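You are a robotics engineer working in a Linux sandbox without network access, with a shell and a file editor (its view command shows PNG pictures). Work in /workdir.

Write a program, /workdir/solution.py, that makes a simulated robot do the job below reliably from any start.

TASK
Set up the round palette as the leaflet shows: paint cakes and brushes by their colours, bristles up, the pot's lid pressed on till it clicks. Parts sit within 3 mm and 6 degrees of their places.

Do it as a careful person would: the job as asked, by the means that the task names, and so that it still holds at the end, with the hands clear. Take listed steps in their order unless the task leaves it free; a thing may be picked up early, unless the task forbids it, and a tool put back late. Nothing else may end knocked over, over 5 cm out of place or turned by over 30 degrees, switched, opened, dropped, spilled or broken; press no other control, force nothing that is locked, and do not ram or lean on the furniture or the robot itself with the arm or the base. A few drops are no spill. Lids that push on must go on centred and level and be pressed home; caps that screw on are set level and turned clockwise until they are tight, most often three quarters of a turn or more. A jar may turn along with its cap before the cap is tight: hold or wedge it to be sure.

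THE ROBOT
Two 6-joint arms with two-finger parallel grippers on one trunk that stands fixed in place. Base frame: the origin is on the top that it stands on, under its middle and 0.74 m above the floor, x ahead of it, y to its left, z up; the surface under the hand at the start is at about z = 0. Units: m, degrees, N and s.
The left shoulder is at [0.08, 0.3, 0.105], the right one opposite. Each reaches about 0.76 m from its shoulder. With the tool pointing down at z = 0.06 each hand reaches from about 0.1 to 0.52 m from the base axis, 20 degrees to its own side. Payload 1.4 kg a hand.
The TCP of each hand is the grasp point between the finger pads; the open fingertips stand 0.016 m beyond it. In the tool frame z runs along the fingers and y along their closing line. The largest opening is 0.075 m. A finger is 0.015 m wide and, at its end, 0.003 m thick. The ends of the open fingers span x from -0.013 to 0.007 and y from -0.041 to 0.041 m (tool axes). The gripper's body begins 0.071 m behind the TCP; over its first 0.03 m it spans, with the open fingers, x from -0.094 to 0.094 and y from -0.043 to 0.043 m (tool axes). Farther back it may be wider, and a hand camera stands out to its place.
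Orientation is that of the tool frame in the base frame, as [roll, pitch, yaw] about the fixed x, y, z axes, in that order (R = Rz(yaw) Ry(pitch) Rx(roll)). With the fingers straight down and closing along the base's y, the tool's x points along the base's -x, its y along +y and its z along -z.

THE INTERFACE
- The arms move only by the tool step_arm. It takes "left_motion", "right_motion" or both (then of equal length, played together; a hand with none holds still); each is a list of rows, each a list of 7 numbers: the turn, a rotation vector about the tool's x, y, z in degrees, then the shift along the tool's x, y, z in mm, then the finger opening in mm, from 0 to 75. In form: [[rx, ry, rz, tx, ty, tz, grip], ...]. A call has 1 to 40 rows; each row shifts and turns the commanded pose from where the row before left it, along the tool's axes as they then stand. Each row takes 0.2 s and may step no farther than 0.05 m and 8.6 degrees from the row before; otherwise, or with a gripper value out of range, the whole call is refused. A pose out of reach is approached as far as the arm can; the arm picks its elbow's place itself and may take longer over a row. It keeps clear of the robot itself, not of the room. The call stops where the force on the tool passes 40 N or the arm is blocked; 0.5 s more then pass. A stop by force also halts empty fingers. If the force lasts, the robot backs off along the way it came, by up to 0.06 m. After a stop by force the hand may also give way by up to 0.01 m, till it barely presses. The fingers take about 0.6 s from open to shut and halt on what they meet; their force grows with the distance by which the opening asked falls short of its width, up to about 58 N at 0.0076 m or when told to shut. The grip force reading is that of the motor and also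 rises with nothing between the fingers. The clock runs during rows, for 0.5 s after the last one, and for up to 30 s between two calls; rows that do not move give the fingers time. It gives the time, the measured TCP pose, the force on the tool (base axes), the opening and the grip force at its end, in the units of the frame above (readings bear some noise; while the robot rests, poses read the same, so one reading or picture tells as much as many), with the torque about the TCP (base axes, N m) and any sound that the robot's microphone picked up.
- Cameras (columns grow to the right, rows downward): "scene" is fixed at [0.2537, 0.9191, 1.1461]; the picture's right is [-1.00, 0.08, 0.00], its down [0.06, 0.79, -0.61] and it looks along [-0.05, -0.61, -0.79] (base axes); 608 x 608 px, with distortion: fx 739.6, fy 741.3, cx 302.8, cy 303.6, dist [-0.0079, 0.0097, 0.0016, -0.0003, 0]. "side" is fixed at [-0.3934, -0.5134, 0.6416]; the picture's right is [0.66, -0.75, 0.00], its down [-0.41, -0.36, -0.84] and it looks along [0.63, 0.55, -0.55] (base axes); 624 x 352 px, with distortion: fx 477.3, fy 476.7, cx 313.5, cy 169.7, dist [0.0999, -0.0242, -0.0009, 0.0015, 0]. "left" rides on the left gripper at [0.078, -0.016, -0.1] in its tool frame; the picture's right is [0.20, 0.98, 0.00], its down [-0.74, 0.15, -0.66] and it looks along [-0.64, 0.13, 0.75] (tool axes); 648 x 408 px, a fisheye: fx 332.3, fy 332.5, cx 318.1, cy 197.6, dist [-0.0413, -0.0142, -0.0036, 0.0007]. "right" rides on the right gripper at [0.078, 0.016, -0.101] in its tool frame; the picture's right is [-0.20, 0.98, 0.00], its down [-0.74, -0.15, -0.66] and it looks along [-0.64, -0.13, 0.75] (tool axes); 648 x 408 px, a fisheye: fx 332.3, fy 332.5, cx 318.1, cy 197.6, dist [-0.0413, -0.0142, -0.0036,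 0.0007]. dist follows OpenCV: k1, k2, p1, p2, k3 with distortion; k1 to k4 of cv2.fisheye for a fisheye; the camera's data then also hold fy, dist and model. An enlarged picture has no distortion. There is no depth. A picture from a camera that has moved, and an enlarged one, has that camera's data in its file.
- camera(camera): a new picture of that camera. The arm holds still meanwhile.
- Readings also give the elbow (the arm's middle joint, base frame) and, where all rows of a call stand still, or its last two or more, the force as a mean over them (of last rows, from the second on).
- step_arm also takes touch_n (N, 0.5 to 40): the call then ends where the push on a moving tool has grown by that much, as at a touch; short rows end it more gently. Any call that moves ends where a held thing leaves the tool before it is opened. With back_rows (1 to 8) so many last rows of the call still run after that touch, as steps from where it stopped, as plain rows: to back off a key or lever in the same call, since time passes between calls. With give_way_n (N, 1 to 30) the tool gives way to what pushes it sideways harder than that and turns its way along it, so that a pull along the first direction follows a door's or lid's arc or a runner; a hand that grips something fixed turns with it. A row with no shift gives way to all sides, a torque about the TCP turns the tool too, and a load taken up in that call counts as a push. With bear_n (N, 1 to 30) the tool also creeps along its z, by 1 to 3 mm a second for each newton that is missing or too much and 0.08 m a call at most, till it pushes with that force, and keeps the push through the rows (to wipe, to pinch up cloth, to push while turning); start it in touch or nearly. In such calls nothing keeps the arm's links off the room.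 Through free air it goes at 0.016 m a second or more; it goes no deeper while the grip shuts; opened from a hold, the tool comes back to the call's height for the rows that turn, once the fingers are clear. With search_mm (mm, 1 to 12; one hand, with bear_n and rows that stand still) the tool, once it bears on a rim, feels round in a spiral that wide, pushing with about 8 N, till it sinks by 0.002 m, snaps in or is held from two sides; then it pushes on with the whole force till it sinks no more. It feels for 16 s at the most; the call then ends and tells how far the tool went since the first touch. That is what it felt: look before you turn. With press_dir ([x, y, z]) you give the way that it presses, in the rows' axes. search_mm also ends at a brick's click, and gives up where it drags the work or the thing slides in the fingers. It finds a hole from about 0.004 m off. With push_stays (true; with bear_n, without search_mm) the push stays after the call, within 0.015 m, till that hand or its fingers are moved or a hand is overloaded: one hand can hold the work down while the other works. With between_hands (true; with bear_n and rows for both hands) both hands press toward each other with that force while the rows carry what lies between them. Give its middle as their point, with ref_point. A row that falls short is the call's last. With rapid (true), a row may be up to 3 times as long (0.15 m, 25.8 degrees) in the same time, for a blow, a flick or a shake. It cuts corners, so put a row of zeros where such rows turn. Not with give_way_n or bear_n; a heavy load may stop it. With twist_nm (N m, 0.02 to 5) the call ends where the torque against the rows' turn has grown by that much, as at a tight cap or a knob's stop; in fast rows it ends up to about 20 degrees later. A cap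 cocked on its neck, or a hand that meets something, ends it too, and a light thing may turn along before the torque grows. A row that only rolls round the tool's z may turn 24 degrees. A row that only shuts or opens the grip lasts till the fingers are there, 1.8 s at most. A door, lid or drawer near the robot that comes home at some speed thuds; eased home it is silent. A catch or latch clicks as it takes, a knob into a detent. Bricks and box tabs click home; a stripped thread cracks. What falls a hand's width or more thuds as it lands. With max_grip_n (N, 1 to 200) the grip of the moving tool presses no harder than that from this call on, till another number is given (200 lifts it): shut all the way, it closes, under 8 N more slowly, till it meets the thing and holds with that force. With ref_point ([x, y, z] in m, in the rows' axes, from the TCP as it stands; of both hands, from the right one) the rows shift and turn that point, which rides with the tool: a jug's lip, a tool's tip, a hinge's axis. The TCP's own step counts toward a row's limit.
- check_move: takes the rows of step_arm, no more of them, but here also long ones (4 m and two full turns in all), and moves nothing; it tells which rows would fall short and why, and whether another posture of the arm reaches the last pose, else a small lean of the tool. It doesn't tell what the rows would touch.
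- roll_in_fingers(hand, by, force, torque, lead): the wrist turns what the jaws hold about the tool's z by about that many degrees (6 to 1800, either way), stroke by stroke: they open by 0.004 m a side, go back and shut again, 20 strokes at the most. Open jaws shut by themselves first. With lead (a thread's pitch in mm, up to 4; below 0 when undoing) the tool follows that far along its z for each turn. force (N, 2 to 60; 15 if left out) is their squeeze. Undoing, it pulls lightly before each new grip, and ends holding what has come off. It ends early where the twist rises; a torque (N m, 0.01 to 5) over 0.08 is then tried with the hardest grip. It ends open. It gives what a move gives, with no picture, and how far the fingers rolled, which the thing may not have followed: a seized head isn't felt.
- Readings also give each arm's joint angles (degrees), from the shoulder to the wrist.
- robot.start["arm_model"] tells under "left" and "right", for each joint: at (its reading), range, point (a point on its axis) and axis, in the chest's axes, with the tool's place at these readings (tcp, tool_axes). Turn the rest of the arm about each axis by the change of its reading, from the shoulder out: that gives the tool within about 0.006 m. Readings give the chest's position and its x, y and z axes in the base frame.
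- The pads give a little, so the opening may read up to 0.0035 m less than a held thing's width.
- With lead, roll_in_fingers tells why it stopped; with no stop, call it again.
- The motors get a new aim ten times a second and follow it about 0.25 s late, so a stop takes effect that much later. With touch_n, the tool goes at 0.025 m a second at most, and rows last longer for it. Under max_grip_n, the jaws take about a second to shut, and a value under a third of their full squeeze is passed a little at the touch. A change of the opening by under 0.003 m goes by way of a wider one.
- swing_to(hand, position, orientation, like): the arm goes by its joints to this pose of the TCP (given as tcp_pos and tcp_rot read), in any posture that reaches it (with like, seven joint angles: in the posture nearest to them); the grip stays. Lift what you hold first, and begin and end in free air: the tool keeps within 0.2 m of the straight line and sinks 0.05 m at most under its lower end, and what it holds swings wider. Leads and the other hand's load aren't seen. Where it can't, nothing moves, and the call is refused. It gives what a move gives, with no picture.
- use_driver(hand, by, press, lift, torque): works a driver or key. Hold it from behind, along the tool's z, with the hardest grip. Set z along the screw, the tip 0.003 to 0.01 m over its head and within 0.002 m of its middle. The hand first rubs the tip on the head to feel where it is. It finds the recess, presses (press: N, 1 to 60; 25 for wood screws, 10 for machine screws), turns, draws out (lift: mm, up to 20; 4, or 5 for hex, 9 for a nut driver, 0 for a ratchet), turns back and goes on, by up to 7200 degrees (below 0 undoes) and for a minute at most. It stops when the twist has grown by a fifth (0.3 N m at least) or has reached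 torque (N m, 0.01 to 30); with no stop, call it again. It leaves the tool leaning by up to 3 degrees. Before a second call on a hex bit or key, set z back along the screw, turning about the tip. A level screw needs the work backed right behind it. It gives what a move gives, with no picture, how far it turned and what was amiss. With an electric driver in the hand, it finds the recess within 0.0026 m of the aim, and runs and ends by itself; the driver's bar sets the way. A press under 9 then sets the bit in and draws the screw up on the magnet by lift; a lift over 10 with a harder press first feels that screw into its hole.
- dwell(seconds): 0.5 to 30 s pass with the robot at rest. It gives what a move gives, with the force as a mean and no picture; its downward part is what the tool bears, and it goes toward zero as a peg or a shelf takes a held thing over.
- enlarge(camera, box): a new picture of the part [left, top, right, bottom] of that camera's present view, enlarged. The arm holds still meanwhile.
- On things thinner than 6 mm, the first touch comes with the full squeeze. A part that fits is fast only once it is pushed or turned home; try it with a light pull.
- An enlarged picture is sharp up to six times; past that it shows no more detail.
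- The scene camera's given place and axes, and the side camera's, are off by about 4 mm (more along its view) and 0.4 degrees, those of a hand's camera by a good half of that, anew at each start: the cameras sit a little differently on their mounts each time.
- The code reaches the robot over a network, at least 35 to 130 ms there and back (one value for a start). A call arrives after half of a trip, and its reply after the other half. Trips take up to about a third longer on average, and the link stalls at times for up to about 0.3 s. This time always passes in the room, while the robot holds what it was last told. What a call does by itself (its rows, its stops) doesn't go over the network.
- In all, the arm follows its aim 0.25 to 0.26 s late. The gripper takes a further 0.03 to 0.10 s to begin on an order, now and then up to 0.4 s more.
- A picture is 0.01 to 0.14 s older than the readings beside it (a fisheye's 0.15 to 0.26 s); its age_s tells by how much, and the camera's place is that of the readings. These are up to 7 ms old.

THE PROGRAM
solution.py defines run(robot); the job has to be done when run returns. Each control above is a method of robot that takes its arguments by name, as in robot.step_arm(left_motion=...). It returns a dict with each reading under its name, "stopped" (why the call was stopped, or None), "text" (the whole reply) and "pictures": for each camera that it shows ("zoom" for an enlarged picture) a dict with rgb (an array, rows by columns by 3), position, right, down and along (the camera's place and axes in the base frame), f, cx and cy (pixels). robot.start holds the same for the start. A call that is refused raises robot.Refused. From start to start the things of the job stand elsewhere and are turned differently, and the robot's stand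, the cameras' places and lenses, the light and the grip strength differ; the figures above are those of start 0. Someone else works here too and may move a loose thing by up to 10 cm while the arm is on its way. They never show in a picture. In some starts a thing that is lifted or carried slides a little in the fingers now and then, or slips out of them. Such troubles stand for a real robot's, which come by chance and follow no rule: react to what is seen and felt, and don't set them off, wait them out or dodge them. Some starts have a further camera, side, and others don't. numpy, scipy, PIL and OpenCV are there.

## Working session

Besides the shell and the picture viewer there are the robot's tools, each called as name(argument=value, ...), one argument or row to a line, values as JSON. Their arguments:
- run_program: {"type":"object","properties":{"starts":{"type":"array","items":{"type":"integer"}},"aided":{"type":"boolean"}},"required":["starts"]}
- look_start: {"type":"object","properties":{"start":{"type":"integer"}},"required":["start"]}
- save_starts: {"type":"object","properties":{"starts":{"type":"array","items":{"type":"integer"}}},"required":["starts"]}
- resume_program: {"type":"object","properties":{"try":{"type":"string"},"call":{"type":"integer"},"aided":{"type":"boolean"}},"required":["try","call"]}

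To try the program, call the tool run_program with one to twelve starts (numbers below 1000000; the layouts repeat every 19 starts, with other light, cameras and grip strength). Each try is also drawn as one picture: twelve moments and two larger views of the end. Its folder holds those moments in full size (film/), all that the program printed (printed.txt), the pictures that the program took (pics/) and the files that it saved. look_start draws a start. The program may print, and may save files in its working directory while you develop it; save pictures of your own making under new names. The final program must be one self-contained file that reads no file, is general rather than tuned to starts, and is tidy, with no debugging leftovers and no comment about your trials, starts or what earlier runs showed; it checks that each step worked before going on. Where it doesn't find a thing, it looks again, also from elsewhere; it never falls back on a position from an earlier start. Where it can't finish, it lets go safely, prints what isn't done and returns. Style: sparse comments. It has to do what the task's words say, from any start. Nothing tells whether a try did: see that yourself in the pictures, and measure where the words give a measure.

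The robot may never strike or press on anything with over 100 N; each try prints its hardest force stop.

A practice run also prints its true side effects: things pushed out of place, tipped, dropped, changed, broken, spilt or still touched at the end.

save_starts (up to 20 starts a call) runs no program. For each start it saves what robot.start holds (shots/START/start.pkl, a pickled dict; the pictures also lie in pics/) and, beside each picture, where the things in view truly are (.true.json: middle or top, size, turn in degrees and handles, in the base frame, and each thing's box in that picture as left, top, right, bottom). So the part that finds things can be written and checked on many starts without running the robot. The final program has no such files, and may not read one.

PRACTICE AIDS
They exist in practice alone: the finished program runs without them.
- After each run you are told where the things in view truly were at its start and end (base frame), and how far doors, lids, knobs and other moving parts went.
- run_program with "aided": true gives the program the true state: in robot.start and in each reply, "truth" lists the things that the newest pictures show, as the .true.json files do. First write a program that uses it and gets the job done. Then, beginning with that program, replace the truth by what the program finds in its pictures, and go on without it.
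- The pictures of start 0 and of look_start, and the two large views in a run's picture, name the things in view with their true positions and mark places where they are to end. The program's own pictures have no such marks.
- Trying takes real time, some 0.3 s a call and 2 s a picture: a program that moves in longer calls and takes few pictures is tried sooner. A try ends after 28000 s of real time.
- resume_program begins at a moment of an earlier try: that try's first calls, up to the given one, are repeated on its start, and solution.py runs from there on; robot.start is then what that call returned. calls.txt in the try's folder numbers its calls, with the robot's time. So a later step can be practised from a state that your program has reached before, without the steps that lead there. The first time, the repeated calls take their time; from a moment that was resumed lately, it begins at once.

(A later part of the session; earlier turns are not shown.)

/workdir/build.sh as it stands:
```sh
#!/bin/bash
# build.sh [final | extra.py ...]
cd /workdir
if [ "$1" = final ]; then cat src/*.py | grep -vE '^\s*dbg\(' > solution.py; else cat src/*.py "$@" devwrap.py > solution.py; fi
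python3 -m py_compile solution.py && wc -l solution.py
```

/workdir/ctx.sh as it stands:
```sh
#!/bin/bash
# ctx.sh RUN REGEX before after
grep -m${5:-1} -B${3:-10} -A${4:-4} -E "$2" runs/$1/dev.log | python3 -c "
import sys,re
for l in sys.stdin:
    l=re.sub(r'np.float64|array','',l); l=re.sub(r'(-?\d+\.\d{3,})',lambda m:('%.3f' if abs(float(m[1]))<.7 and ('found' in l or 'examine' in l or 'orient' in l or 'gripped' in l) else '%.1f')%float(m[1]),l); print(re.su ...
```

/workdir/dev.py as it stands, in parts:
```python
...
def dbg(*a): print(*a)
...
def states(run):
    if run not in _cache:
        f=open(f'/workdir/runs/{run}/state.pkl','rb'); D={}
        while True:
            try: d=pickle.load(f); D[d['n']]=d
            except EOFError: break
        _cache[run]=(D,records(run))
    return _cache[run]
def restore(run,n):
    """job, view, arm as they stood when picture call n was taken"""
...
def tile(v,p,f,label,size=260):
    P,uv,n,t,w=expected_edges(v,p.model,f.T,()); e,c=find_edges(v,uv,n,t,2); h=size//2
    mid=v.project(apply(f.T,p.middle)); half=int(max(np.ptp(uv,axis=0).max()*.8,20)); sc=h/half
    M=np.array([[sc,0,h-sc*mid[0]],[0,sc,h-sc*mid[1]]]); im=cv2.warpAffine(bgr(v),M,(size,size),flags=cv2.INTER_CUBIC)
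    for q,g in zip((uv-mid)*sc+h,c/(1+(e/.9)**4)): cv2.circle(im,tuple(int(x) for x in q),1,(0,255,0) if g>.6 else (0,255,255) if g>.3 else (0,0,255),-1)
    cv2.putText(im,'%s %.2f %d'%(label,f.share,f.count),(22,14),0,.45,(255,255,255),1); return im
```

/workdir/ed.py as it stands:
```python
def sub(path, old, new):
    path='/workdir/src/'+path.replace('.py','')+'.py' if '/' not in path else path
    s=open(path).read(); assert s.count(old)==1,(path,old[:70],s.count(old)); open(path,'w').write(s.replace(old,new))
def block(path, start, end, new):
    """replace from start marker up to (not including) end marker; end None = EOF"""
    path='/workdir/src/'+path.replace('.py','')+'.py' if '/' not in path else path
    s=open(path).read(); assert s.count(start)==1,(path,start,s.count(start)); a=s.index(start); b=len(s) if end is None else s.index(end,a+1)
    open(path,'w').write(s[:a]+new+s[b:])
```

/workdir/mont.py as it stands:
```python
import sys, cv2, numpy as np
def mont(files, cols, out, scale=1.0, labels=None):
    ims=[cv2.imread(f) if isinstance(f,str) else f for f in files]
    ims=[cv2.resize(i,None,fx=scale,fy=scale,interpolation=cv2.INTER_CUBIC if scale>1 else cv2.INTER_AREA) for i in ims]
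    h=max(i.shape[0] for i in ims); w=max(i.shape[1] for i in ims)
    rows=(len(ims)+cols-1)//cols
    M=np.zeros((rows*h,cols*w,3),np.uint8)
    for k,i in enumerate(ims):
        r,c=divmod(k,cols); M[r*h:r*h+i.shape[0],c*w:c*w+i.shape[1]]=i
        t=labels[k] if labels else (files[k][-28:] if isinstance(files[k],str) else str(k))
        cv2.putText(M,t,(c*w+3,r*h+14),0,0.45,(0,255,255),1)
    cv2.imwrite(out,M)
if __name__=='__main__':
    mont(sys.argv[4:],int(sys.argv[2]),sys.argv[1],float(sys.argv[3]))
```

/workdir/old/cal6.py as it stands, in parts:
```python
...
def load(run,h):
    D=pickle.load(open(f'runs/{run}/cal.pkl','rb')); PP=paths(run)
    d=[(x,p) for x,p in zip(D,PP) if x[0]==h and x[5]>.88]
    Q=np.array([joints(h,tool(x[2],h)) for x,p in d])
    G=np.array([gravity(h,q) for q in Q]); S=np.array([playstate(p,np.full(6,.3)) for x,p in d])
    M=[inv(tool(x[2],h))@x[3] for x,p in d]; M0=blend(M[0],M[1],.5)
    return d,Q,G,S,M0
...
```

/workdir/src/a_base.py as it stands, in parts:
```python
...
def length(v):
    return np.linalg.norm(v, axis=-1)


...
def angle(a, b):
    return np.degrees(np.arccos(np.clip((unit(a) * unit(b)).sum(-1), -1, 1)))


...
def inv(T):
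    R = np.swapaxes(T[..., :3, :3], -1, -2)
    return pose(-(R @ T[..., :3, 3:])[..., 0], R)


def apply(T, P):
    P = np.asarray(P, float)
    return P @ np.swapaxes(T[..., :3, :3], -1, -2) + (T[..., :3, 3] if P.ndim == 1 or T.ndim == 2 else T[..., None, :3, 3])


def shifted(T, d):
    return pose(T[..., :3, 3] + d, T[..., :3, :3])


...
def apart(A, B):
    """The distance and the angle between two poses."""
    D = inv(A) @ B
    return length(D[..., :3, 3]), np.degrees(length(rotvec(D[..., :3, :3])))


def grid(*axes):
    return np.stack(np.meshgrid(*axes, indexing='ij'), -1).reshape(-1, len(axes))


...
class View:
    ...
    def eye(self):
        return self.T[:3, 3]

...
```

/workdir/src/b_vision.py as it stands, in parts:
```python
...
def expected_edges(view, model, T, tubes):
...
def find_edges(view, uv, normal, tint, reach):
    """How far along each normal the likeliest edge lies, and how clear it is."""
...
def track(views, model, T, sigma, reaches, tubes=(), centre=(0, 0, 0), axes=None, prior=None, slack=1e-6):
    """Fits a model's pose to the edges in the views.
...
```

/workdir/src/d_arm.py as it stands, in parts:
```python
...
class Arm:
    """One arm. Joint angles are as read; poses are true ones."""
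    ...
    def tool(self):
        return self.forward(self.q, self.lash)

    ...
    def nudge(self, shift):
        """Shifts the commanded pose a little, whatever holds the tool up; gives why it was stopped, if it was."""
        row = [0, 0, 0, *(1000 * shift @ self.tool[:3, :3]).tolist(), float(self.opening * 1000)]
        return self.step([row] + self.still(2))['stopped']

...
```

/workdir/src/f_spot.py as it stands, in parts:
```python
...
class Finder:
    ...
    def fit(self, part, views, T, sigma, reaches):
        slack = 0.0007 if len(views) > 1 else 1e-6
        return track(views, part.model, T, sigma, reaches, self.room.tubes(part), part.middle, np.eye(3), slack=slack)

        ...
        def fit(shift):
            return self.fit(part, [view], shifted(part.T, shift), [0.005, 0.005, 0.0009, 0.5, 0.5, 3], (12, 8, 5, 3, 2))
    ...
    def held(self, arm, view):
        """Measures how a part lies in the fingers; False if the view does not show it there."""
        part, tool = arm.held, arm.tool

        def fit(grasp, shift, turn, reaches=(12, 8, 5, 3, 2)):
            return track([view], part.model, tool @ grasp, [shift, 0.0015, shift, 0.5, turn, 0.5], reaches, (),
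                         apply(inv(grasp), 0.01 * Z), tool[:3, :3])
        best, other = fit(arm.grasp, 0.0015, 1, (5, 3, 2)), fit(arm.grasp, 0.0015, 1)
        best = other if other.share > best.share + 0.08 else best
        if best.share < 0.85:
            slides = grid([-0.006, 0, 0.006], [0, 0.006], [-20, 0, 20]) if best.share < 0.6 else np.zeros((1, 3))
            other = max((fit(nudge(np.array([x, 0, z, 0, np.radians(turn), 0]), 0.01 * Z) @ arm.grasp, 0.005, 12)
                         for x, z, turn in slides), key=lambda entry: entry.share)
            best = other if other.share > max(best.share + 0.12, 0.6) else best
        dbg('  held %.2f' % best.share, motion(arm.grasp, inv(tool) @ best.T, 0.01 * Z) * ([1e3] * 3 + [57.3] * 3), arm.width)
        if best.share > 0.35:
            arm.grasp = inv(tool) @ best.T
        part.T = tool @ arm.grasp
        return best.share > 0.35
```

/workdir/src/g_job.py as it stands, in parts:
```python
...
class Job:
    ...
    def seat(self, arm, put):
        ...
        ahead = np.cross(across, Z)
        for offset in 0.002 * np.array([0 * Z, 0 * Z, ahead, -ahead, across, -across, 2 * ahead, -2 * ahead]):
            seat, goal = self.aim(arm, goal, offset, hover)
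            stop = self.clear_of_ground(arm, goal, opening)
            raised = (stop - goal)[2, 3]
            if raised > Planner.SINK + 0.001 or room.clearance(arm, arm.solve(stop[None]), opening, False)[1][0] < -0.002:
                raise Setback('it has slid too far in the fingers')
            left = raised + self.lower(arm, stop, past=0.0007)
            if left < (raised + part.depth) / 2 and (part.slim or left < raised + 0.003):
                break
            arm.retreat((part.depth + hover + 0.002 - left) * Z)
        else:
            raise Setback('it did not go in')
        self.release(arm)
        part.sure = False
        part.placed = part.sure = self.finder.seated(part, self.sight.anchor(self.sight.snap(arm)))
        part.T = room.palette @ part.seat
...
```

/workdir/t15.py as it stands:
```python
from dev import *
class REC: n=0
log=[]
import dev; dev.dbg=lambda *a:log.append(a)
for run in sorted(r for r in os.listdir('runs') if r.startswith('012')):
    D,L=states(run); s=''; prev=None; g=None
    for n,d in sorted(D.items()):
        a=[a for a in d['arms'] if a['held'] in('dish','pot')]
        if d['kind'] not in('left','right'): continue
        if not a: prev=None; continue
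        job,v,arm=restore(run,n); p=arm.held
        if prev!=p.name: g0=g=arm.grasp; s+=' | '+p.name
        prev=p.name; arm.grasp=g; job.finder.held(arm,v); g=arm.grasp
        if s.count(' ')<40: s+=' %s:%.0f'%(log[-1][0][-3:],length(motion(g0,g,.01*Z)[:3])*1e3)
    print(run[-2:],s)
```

```bash
cd /workdir && cat > t17.py <<'EOF'
from dev import *
import dev
class REC: n=0
dev.dbg=lambda *a:None
ims=[]
for run,dz in (('012_start19',0),('012_start20',-.0068)):
    D,L=states(run); ns=[n for n,d in sorted(D.items()) if d['kind'] in('left','right') and any(a['held']=='pot' for a in d['arms'])]
    job,v,arm=restore(run,ns[0]); g0=arm.grasp
    job,v,arm=restore(run,ns[1]); p=arm.held; T=shifted(arm.tool@g0,dz*Z)
    f=track([v],p.model,T,[.001,.001,.0003,.5,.5,.5],(4,3,2),(),p.middle,np.eye(3)); ims.append(tile(v,p,f,'true',440))
    arm.grasp=g0; job.finder.held(arm,v); f=track([v],p.model,p.T,[.0001]*3+[.1]*3,(2,)); ims.append(tile(v,p,f,'est',440))
mont(ims,4,'v/a.png',1.0)
EOF
python3 t17.py
```

```text
(no output)
```

View /workdir/v/a.png

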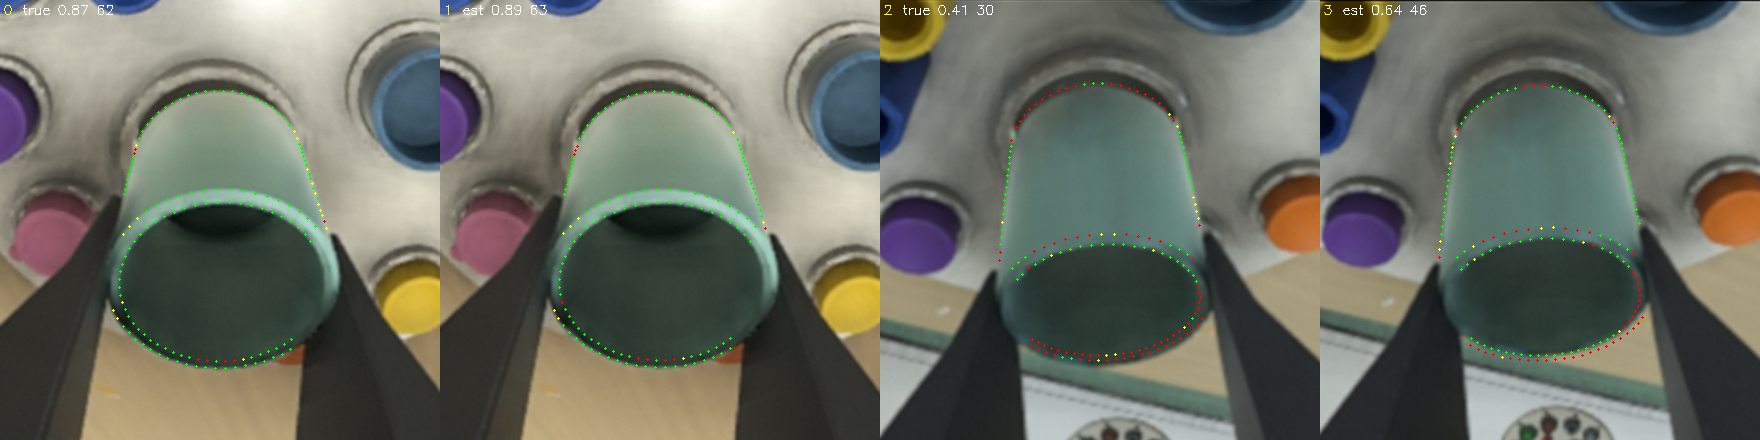

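```bash
cd /workdir && cat > t18.py <<'EOF'
from dev import *
import dev
class REC: n=0
dev.dbg=lambda *a:None
rows=[]; t0=time.time()
for run in sorted(r for r in os.listdir('runs') if r.startswith(sys.argv[1]))[int(sys.argv[2])::2]:
    D,L=states(run); prev=None
    for n,d in sorted(D.items()):
        a=[a for a in d['arms'] if a['held']]
        if d['kind'] not in('left','right'): continue
        if not a: prev=None; continue
        job,v,arm=restore(run,n); p=arm.held
        if p is None: continue
        if prev!=p.name: g0=g=arm.grasp; k=0
        k+=1; prev=p.name
        if k>3: continue
        arm.grasp=g; job.finder.held(arm,v); g=arm.grasp
        mid=.075*Z if p.slim else p.middle
        c=apply(arm.tool@g,mid); t=min(v.truth,key=lambda t:length(t['centre']-c))
        if length(t['centre']-c)<.02 and p.name not in('dish','lid'):
            rows.append((run,n,p.name,c-t['centre'],apply(arm.tool@g0,mid)-t['centre'],angle(p.T[:3,2],Z)-t['tilt'],k))
pickle.dump(rows,open(f'v/h{sys.argv[2]}.pkl','wb')); print('%.0f s'%(time.time()-t0))
EOF
cat > t19.py <<'EOF'
from dev import *
rows=pickle.load(open('v/h0.pkl','rb'))+pickle.load(open('v/h1.pkl','rb')); E=[]
for run in sorted({r[0] for r in rows}):
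    R=[r for r in rows if r[0]==run and r[6]>1]; m=np.median([r[3] for r in R],0)
    for r in R:
        e,e0=(r[3]-m)*1e3,(r[4]-m)*1e3; E.append((length(e),length(e0)))
        if (length(e)>3 or length(e0)>4) and r[6]==2: print(run[-2:],r[1],r[2],e.round(1),'unfitted',e0.round(1),'tilt %.0f'%r[5])
print(len(E),np.percentile(E,[50,90,99,100],axis=0).T)
EOF
python3 t18.py 012 0 & python3 t18.py 012 1; wait; python3 t19.py
```

```text
41 s
45 s
19 130 red cake [-3.2  1.6  0.5] unfitted [-2.3  1.9  0.6] tilt 0
19 480 pot [0.3 0.4 3.6] unfitted [ 1.3  1.6 -0.1] tilt -1
20 519 pot [-1.7 -1.3  3.7] unfitted [-0.5 -0.4  6.5] tilt 1
22 201 teal cake [0.7 0.8 1. ] unfitted [1.1 0.7 4.6] tilt 1
25 86 pink cake [0.4 0.3 0.7] unfitted [-2.7 -1.   2.8] tilt -2
27 277 purple cake [-0.8  2.8  2.1] unfitted [-0.4  3.6  2.6] tilt 1
28 224 teal cake [0.5 0.5 0.6] unfitted [2.9 2.  2.2] tilt -1
29 85 pink cake [2.5 1.6 0.7] unfitted [1.5 2.  0.8] tilt -1
396 [[1.103 1.962 3.583 4.307]
 [1.396 2.527 4.447 6.728]]
```

```bash
cd /workdir && cat > e5.py <<'EOF'
from ed import *
block('f_spot','''        def fit(grasp, shift, turn, reaches''','''        dbg('  held %.2f''','''        def fit(slide, shift, turn, reaches):
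            grasp = nudge(np.array([slide[0], 0, slide[1], 0, np.radians(slide[2]), 0]), 0.01 * Z) @ arm.grasp
            return track([view], part.model, tool @ grasp, [shift, 0.0015, shift, 0.5, turn, 0.5], reaches, (),
                         apply(inv(grasp), 0.01 * Z), tool[:3, :3])
        best = fit((0, 0, 0), 0.0015, 1, (6, 4, 3, 2))
        small = grid([-0.003, 0, 0.003], [-0.003, 0, 0.003, 0.006], [0]), 0.002, 3, (6, 4, 3, 2)
        large = grid([-0.006, 0, 0.006], [0, 0.008], [-20, 0, 20]), 0.005, 12, (12, 8, 5, 3, 2)
        for enough, (slides, *freedom) in ((0.85, small), (0.7, large)):
            if best.share < enough:
                other = max((fit(slide, *freedom) for slide in slides), key=lambda entry: entry.share)
                best = other if other.share > max(best.share + 0.1, 0.5) else best
''')
sub('g_job','''if left < (raised + part.depth) / 2 and (part.slim or left < raised + 0.003):''','''if left < (raised + part.depth) / 2:''')
EOF
python3 e5.py; python3 t18.py 012 0 & python3 t18.py 012 1; wait; python3 t19.py;  python3 t15.py | cut -c1-150
```

```text
35 s
40 s
19 130 red cake [-3.2  1.5  0.5] unfitted [-2.3  1.9  0.6] tilt 0
19 591 yellow brush [ 1.  -1.2  3.2] unfitted [ 2.2 -0.6  0.7] tilt -0
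19 616 red brush [ 1.3 -0.2  3. ] unfitted [-0.1  0.3 -1. ] tilt 1
20 519 pot [-1.8 -1.4  3.8] unfitted [-0.6 -0.4  6.5] tilt 2
21 518 red brush [ 1.6 -1.1  2.6] unfitted [0.1 0.2 0.6] tilt 0
22 201 teal cake [0.7 0.7 1.1] unfitted [1.1 0.6 4.8] tilt 1
22 514 yellow brush [-2.8  0.2  3.9] unfitted [ 0.1  1.  -0.4] tilt 0
27 277 purple cake [-0.8  2.7  2.1] unfitted [-0.5  3.5  2.6] tilt 1
27 611 yellow brush [-0.8 -2.4  2.4] unfitted [ 0.  -2.4  1.2] tilt -0
28 224 teal cake [0.5 0.7 0.5] unfitted [2.9 2.2 2.2] tilt -1
29 85 pink cake [2.5 1.5 0.7] unfitted [1.6 1.9 0.9] tilt -1
30 299 purple cake [0.2 3.4 0.3] unfitted [ 0.1 -0.5  0.6] tilt 1
30 651 yellow brush [-0.8  0.1  4.4] unfitted [-0.3 -1.   0.4] tilt -0
396 [[1.137 2.365 4.246 4.827]
 [1.346 2.508 4.457 6.708]]
19  | dish .70:1 .72:1 .77:1 .81:1 .81:1 .84:1 .81:1 .81:1 | pot .77:1 .89:1 .89:1 .89:1 .89:1 .91:1
20  | dish .78:0 .66:1 .65:2 .64:1 .65:1 | pot .66:3 .67:4 .67:4
21  | dish .75:1 .79:1 .65:2 .72:3 | pot .85:1 .90:1 .89:1
22  | dish .68:1 .79:1 .84:1 .82:1 .81:1 .84:1 .84:1 .83:1 .86:1 .83:1 | pot .79:1 .93:1 .94:1 .94:1
23  | dish .83:1 .83:0 .86:0 .81:1 .80:1 .80:1 .79:0 .88:0 .83:1 .84:1 .85:1 | pot .82:0 .87:2 .77:2 .81:2 .80:2 .81:2 .79:2 .81:2 .78:2 .79:2 .81:2 .
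24  | dish .70:1 .70:2 .74:1 | dish .72:1 .86:1 .85:1 .85:1 | pot .73:2 .73:3 .77:2
25  | dish .69:1 .83:5 .84:5 .83:5 | pot .78:1 .76:3 .75:3 .77:3 .78:3
26  | dish .86:0 .84:2 .88:2 .87:2 | pot .78:1 .82:1 .85:1 .84:1
27  | dish .70:2 .74:1 .62:1 .67:2 | pot .77:1 .83:2 .85:2 .85:2 .76:2 .81:2 .86:2
28  | dish .78:5 .76:6 .83:6 .86:6 | pot .77:1 .87:1 .89:1 .87:1 .89:1
29  | dish .79:0 .92:0 .89:0 | pot .63:3 .79:3 .87:1
30  | dish .74:2 .65:4 .72:4 .69:4 .70:4 .70:4 .71:4 .71:4 .70:4 .68:5 .71:4 .71:4 .70:4 .70:5 .69:5 .70:5 .71:5 .70:4 .70:4 .70:5 .68:4 .62:5 .67:4 .
```

```bash
cd /workdir && cat > e6.py <<'EOF'
from ed import *
block('f_spot','''        best = fit((0, 0, 0), 0.0015''','''        dbg('  held %.2f''','''        narrow, wide = (6, 4, 3, 2), (12, 8, 5, 3, 2)
        best = fit((0, 0, 0), 0.0015, 1, wide)
        small = grid([-0.003, 0, 0.003], [-0.003, 0, 0.003, 0.006], [0]), 0.002, 3, narrow
        large = grid([-0.006, 0, 0.006], [0, 0.008], [-20, 0, 20]), 0.005, 12, wide
        for enough, margin, (slides, *freedom) in ((0.85, 0.05, small), (0.7, 0.1, large)):
            if best.share < enough:
                other = max((fit(slide, *freedom) for slide in slides), key=lambda entry: entry.share)
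                best = other if other.share > max(best.share + margin, 0.5) else best
''')
EOF
python3 e6.py; python3 t18.py 012 0 & python3 t18.py 012 1; wait; python3 t19.py;  python3 t15.py | cut -c1-150
```

```text
44 s
51 s
19 130 red cake [-3.2  1.6  0.5] unfitted [-2.3  1.9  0.7] tilt 0
20 519 pot [-1.8 -1.4  3.9] unfitted [-0.5 -0.4  6.6] tilt 2
22 201 teal cake [0.7 0.8 1.1] unfitted [1.1 0.8 4.7] tilt 1
22 514 yellow brush [-2.8  0.3  3.9] unfitted [ 0.   1.1 -0.4] tilt 0
23 92 pink cake [-1.9 -0.2 -3.3] unfitted [-0.4  0.7  0. ] tilt 2
27 277 purple cake [-0.8  2.8  2.1] unfitted [-0.4  3.6  2.6] tilt 1
28 224 teal cake [ 0.2  0.3 -0.1] unfitted [2.9 2.1 2.2] tilt 1
29 85 pink cake [2.5 1.6 0.7] unfitted [1.5 2.  0.9] tilt -1
396 [[1.125 2.033 3.888 4.808]
 [1.383 2.518 4.459 6.748]]
19  | dish .75:2 .75:1 .80:1 .81:1 .83:1 .84:1 .82:1 .83:1 | pot .77:1 .89:1 .89:1 .90:1 .89:1 .91:1
20  | dish .73:0 .66:1 .64:1 .65:1 .66:1 | pot .65:3 .67:4 .67:4
21  | dish .76:0 .79:1 .72:1 .68:2 | pot .85:1 .90:1 .89:1
22  | dish .68:1 .80:1 .84:1 .83:1 .80:1 .84:1 .85:1 .83:1 .86:1 .84:1 | pot .79:1 .93:1 .94:1 .94:1
23  | dish .84:1 .81:1 .86:0 .81:0 .81:0 .80:1 .80:0 .88:0 .82:1 .84:1 .86:1 | pot .82:0 .87:2 .77:2 .81:2 .80:2 .81:2 .79:2 .82:2 .78:2 .80:2 .81:2 .
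24  | dish .76:1 .73:2 .73:1 | dish .71:1 .86:1 .85:1 .85:1 | pot .73:2 .73:3 .77:2
25  | dish .69:1 .84:4 .85:6 .83:5 | pot .75:3 .85:1 .82:1 .82:1 .82:1
26  | dish .86:0 .85:2 .88:2 .87:2 | pot .78:1 .83:1 .84:1 .80:1
27  | dish .70:2 .72:1 .68:1 .68:1 | pot .79:1 .81:2 .85:2 .86:2 .75:2 .81:2 .86:2
28  | dish .78:5 .77:6 .83:6 .85:6 | pot .76:1 .88:1 .89:1 .87:1 .90:1
29  | dish .80:0 .92:0 .89:0 | pot .63:3 .86:0 .84:1
30  | dish .74:2 .65:4 .72:4 .70:4 .71:4 .70:4 .71:4 .71:4 .70:4 .68:5 .71:4 .71:4 .70:4 .70:5 .69:5 .70:5 .70:5 .70:4 .70:4 .70:5 .68:4 .62:5 .67:4 .
```

```bash
cd /workdir && cat > e6.py <<'EOF'
from ed import *
block('f_spot','''        narrow, wide = (6''','''        dbg('  held %.2f''','''
        def merit(entry):
            return entry.share - min(35 * apart(tool @ arm.grasp, entry.T)[0], 0.13)
        narrow, wide = (6, 4, 3, 2), (12, 8, 5, 3, 2)
        best = fit((0, 0, 0), 0.0015, 1, wide)
        small = grid([-0.003, 0, 0.003], [-0.003, 0, 0.003, 0.006], [0]), 0.0015, 2, narrow
        large = grid([-0.006, 0, 0.006], [0, 0.008], [-20, 0, 20]), 0.005, 12, wide
        for enough, (slides, *freedom) in ((0.85, small), (0.7, large)):
            if best.share < enough:
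                fits = [fit(slide, *freedom) for slide in slides]
                best = max([best] + [entry for entry in fits if entry.share > 0.5], key=merit)
''')
EOF
python3 e6.py; python3 t18.py 012 0 & python3 t18.py 012 1; wait; python3 t19.py;  python3 t15.py | cut -c1-150
```

```text
51 s
57 s
19 130 red cake [-3.2  1.6  0.5] unfitted [-2.3  1.9  0.6] tilt 0
20 519 pot [-0.3 -0.5  1.1] unfitted [-0.6 -0.4  6.5] tilt 0
22 201 teal cake [0.7 0.8 1. ] unfitted [1.1 0.7 4.6] tilt 1
22 514 yellow brush [-2.4  0.3  3.7] unfitted [ 0.   1.1 -0.5] tilt 0
27 277 purple cake [-0.8  2.8  2.1] unfitted [-0.4  3.6  2.6] tilt 1
28 224 teal cake [0.5 0.5 0.5] unfitted [2.9 2.  2.2] tilt -0
29 85 pink cake [2.5 1.6 0.7] unfitted [1.5 2.  0.8] tilt -1
30 299 purple cake [0.3 3.1 0.3] unfitted [ 0.1 -0.8  0.6] tilt 1
396 [[1.114 1.946 3.528 4.443]
 [1.381 2.54  4.453 6.662]]
19  | dish .72:1 .74:1 .82:1 .82:1 .82:1 .84:1 .84:1 .84:1 | pot .77:1 .89:1 .89:1 .89:1 .89:1 .91:1
20  | dish .77:0 .67:1 .64:2 .65:1 .65:1 | pot .61:1 .68:5 .63:6
21  | dish .76:0 .79:1 .72:1 .70:1 | pot .85:1 .89:1 .88:1
22  | dish .69:1 .79:1 .85:1 .83:1 .82:1 .84:1 .84:1 .86:1 .85:1 .85:1 | pot .78:1 .93:1 .94:1 .94:1
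23  | dish .84:1 .82:0 .85:0 .82:0 .81:0 .81:0 .78:0 .88:0 .82:1 .85:0 .87:1 | pot .82:0 .87:2 .77:2 .80:2 .80:2 .81:2 .79:2 .82:2 .78:2 .80:2 .81:2 .
24  | dish .73:1 .73:1 .73:1 | dish .72:1 .85:1 .85:1 .85:1 | pot .76:1 .77:1 .78:3
25  | dish .69:1 .84:5 .85:5 .84:5 | pot .77:1 .80:1 .83:1 .81:1 .82:1
26  | dish .86:0 .85:2 .88:2 .87:2 | pot .78:1 .83:1 .82:1 .77:1
27  | dish .69:2 .74:1 .66:2 .62:2 | pot .78:1 .82:2 .85:2 .85:2 .77:2 .82:2 .87:2
28  | dish .78:6 .75:6 .83:6 .85:6 | pot .77:1 .89:1 .89:1 .86:1 .91:1
29  | dish .80:0 .92:0 .89:0 | pot .67:1 .81:1 .81:1
30  | dish .74:2 .67:2 .71:4 .70:4 .70:4 .70:4 .71:4 .71:4 .70:4 .68:5 .71:4 .71:4 .70:4 .70:4 .70:5 .70:4 .71:4 .70:4 .70:4 .70:5 .69:4 .62:4 .67:4 .
```

```bash
cd /workdir && cat > t17.py <<'EOF'
from dev import *
import dev
class REC: n=0
ims=[]
for run,n,name in (('012_start22',514,'yellow brush'),('012_start30',299,'purple cake')):
    job,v,arm=restore(run,n); p=arm.held; T=arm.tool@arm.grasp
    f=track([v],p.model,T,[.0001]*3+[.1]*3,(2,)); ims.append(tile(v,p,f,'prior',440))
    job.finder.held(arm,v); f=track([v],p.model,p.T,[.0001]*3+[.1]*3,(2,)); ims.append(tile(v,p,f,'est',440))
mont(ims,4,'v/a.png',1.0)
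EOF
python3 t17.py
```

```text
  held 0.91 [-2.403  0.277 -4.704 -0.097  0.984  0.253] 0.0108
  held 0.93 [ 3.197  0.258 -2.531 -0.041  1.621  0.051] 0.0292
```

View /workdir/v/a.png

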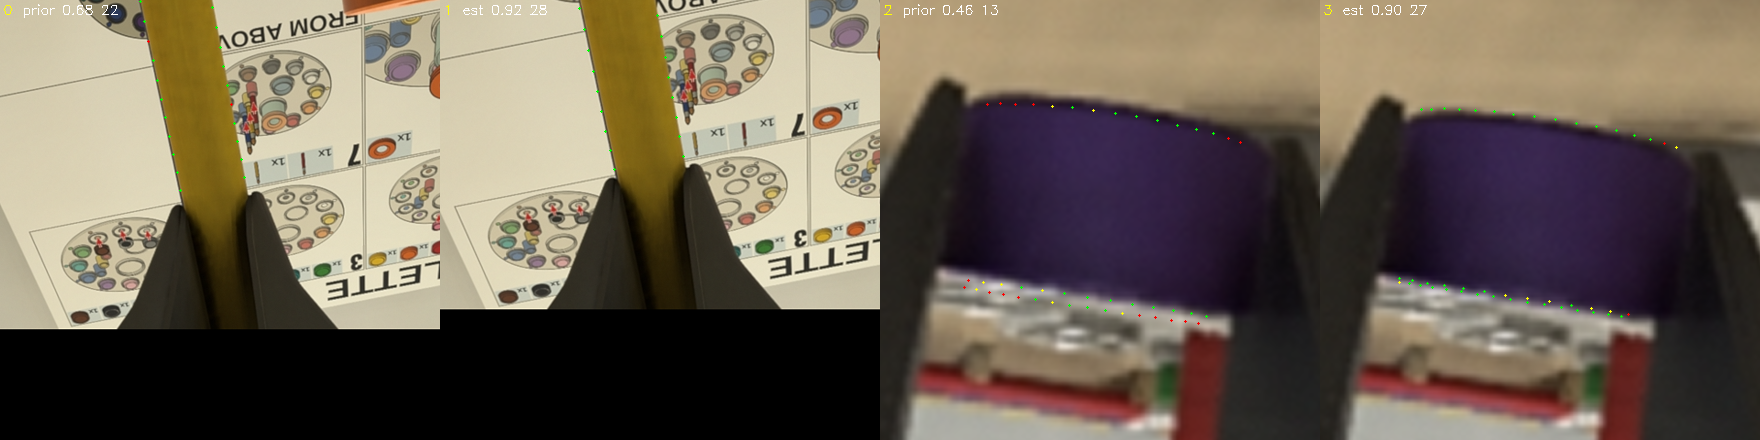

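```bash
cd /workdir && cat > t20.py <<'EOF'
from dev import *
import dev
class REC: n=0
dev.dbg=lambda *a:None
R={}
for run in sorted(r for r in os.listdir('runs') if r.startswith('012')):
    D,L=states(run); prev=None
    for n,d in sorted(D.items()):
        a=[a for a in d['arms'] if a['held']]
        if d['kind'] not in('left','right'): continue
        if not a: prev=None; continue
        if prev!=a[0]['held']: g0=a[0]['grasp']; k=0
        k+=1; prev=a[0]['held']
        if 'brush' not in prev or k>2: continue
        job,v,arm=restore(run,n); p=arm.held
        T=track([v],p.model,arm.tool@g0,[.0005,.0015,.0005,.5,.3,.5],(12,8,5,3,2),(),apply(inv(g0),.01*Z),arm.tool[:3,:3]).T
        P,uv,nn,t,w=expected_edges(v,p.model,T,()); e,c=find_edges(v,uv,nn,t,4)
        Q=apply(inv(T),P); m=(Q[:,2]>.004)&(Q[:,2]<.098)&(c>.5)
        e=e*length(P-v.eye)/v.f[0]*1e3; side=(nn@nn[m][0]>0)
        R.setdefault((p.name,k),[]).append((np.median(e[m&side])+np.median(e[m&~side]))/2)
for k,v in sorted(R.items()): print(k,np.round(v,2))
EOF
python3 t20.py
```

```text
('blue brush', 1) [-0.02 -0.1  -0.1  -0.1  -0.12  0.41  0.01  0.02  0.06 -0.1  -0.15 -0.03 -0.06 -0.07]
('blue brush', 2) [ 0.05 -0.08 -0.02 -0.05 -0.06  0.05 -0.03  0.07 -0.02 -0.07  0.01 -0.06 -0.05]
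('red brush', 1) [-0.13 -0.14 -0.07 -0.15 -0.08 -0.07 -0.14 -0.09 -0.1  -0.1  -0.1 ]
('red brush', 2) [-0.02 -0.1  -0.01 -0.02 -0.02 -0.01 -0.04 -0.03  0.02 -0.02 -0.01]
('yellow brush', 1) [-0.02 -0.05 -0.05 -0.1   0.06 -0.16 -0.    0.03 -0.05 -0.01 -0.04 -0.04]
('yellow brush', 2) [ 0.07 -0.06 -0.02  0.2   0.03 -0.03 -0.02  0.07 -0.04  0.09  0.01 -0.04]
```

```bash
cd /workdir && ./build.sh && rm -rf old/s014 && cp -r src old/s014
```

```text
2213 solution.py
```

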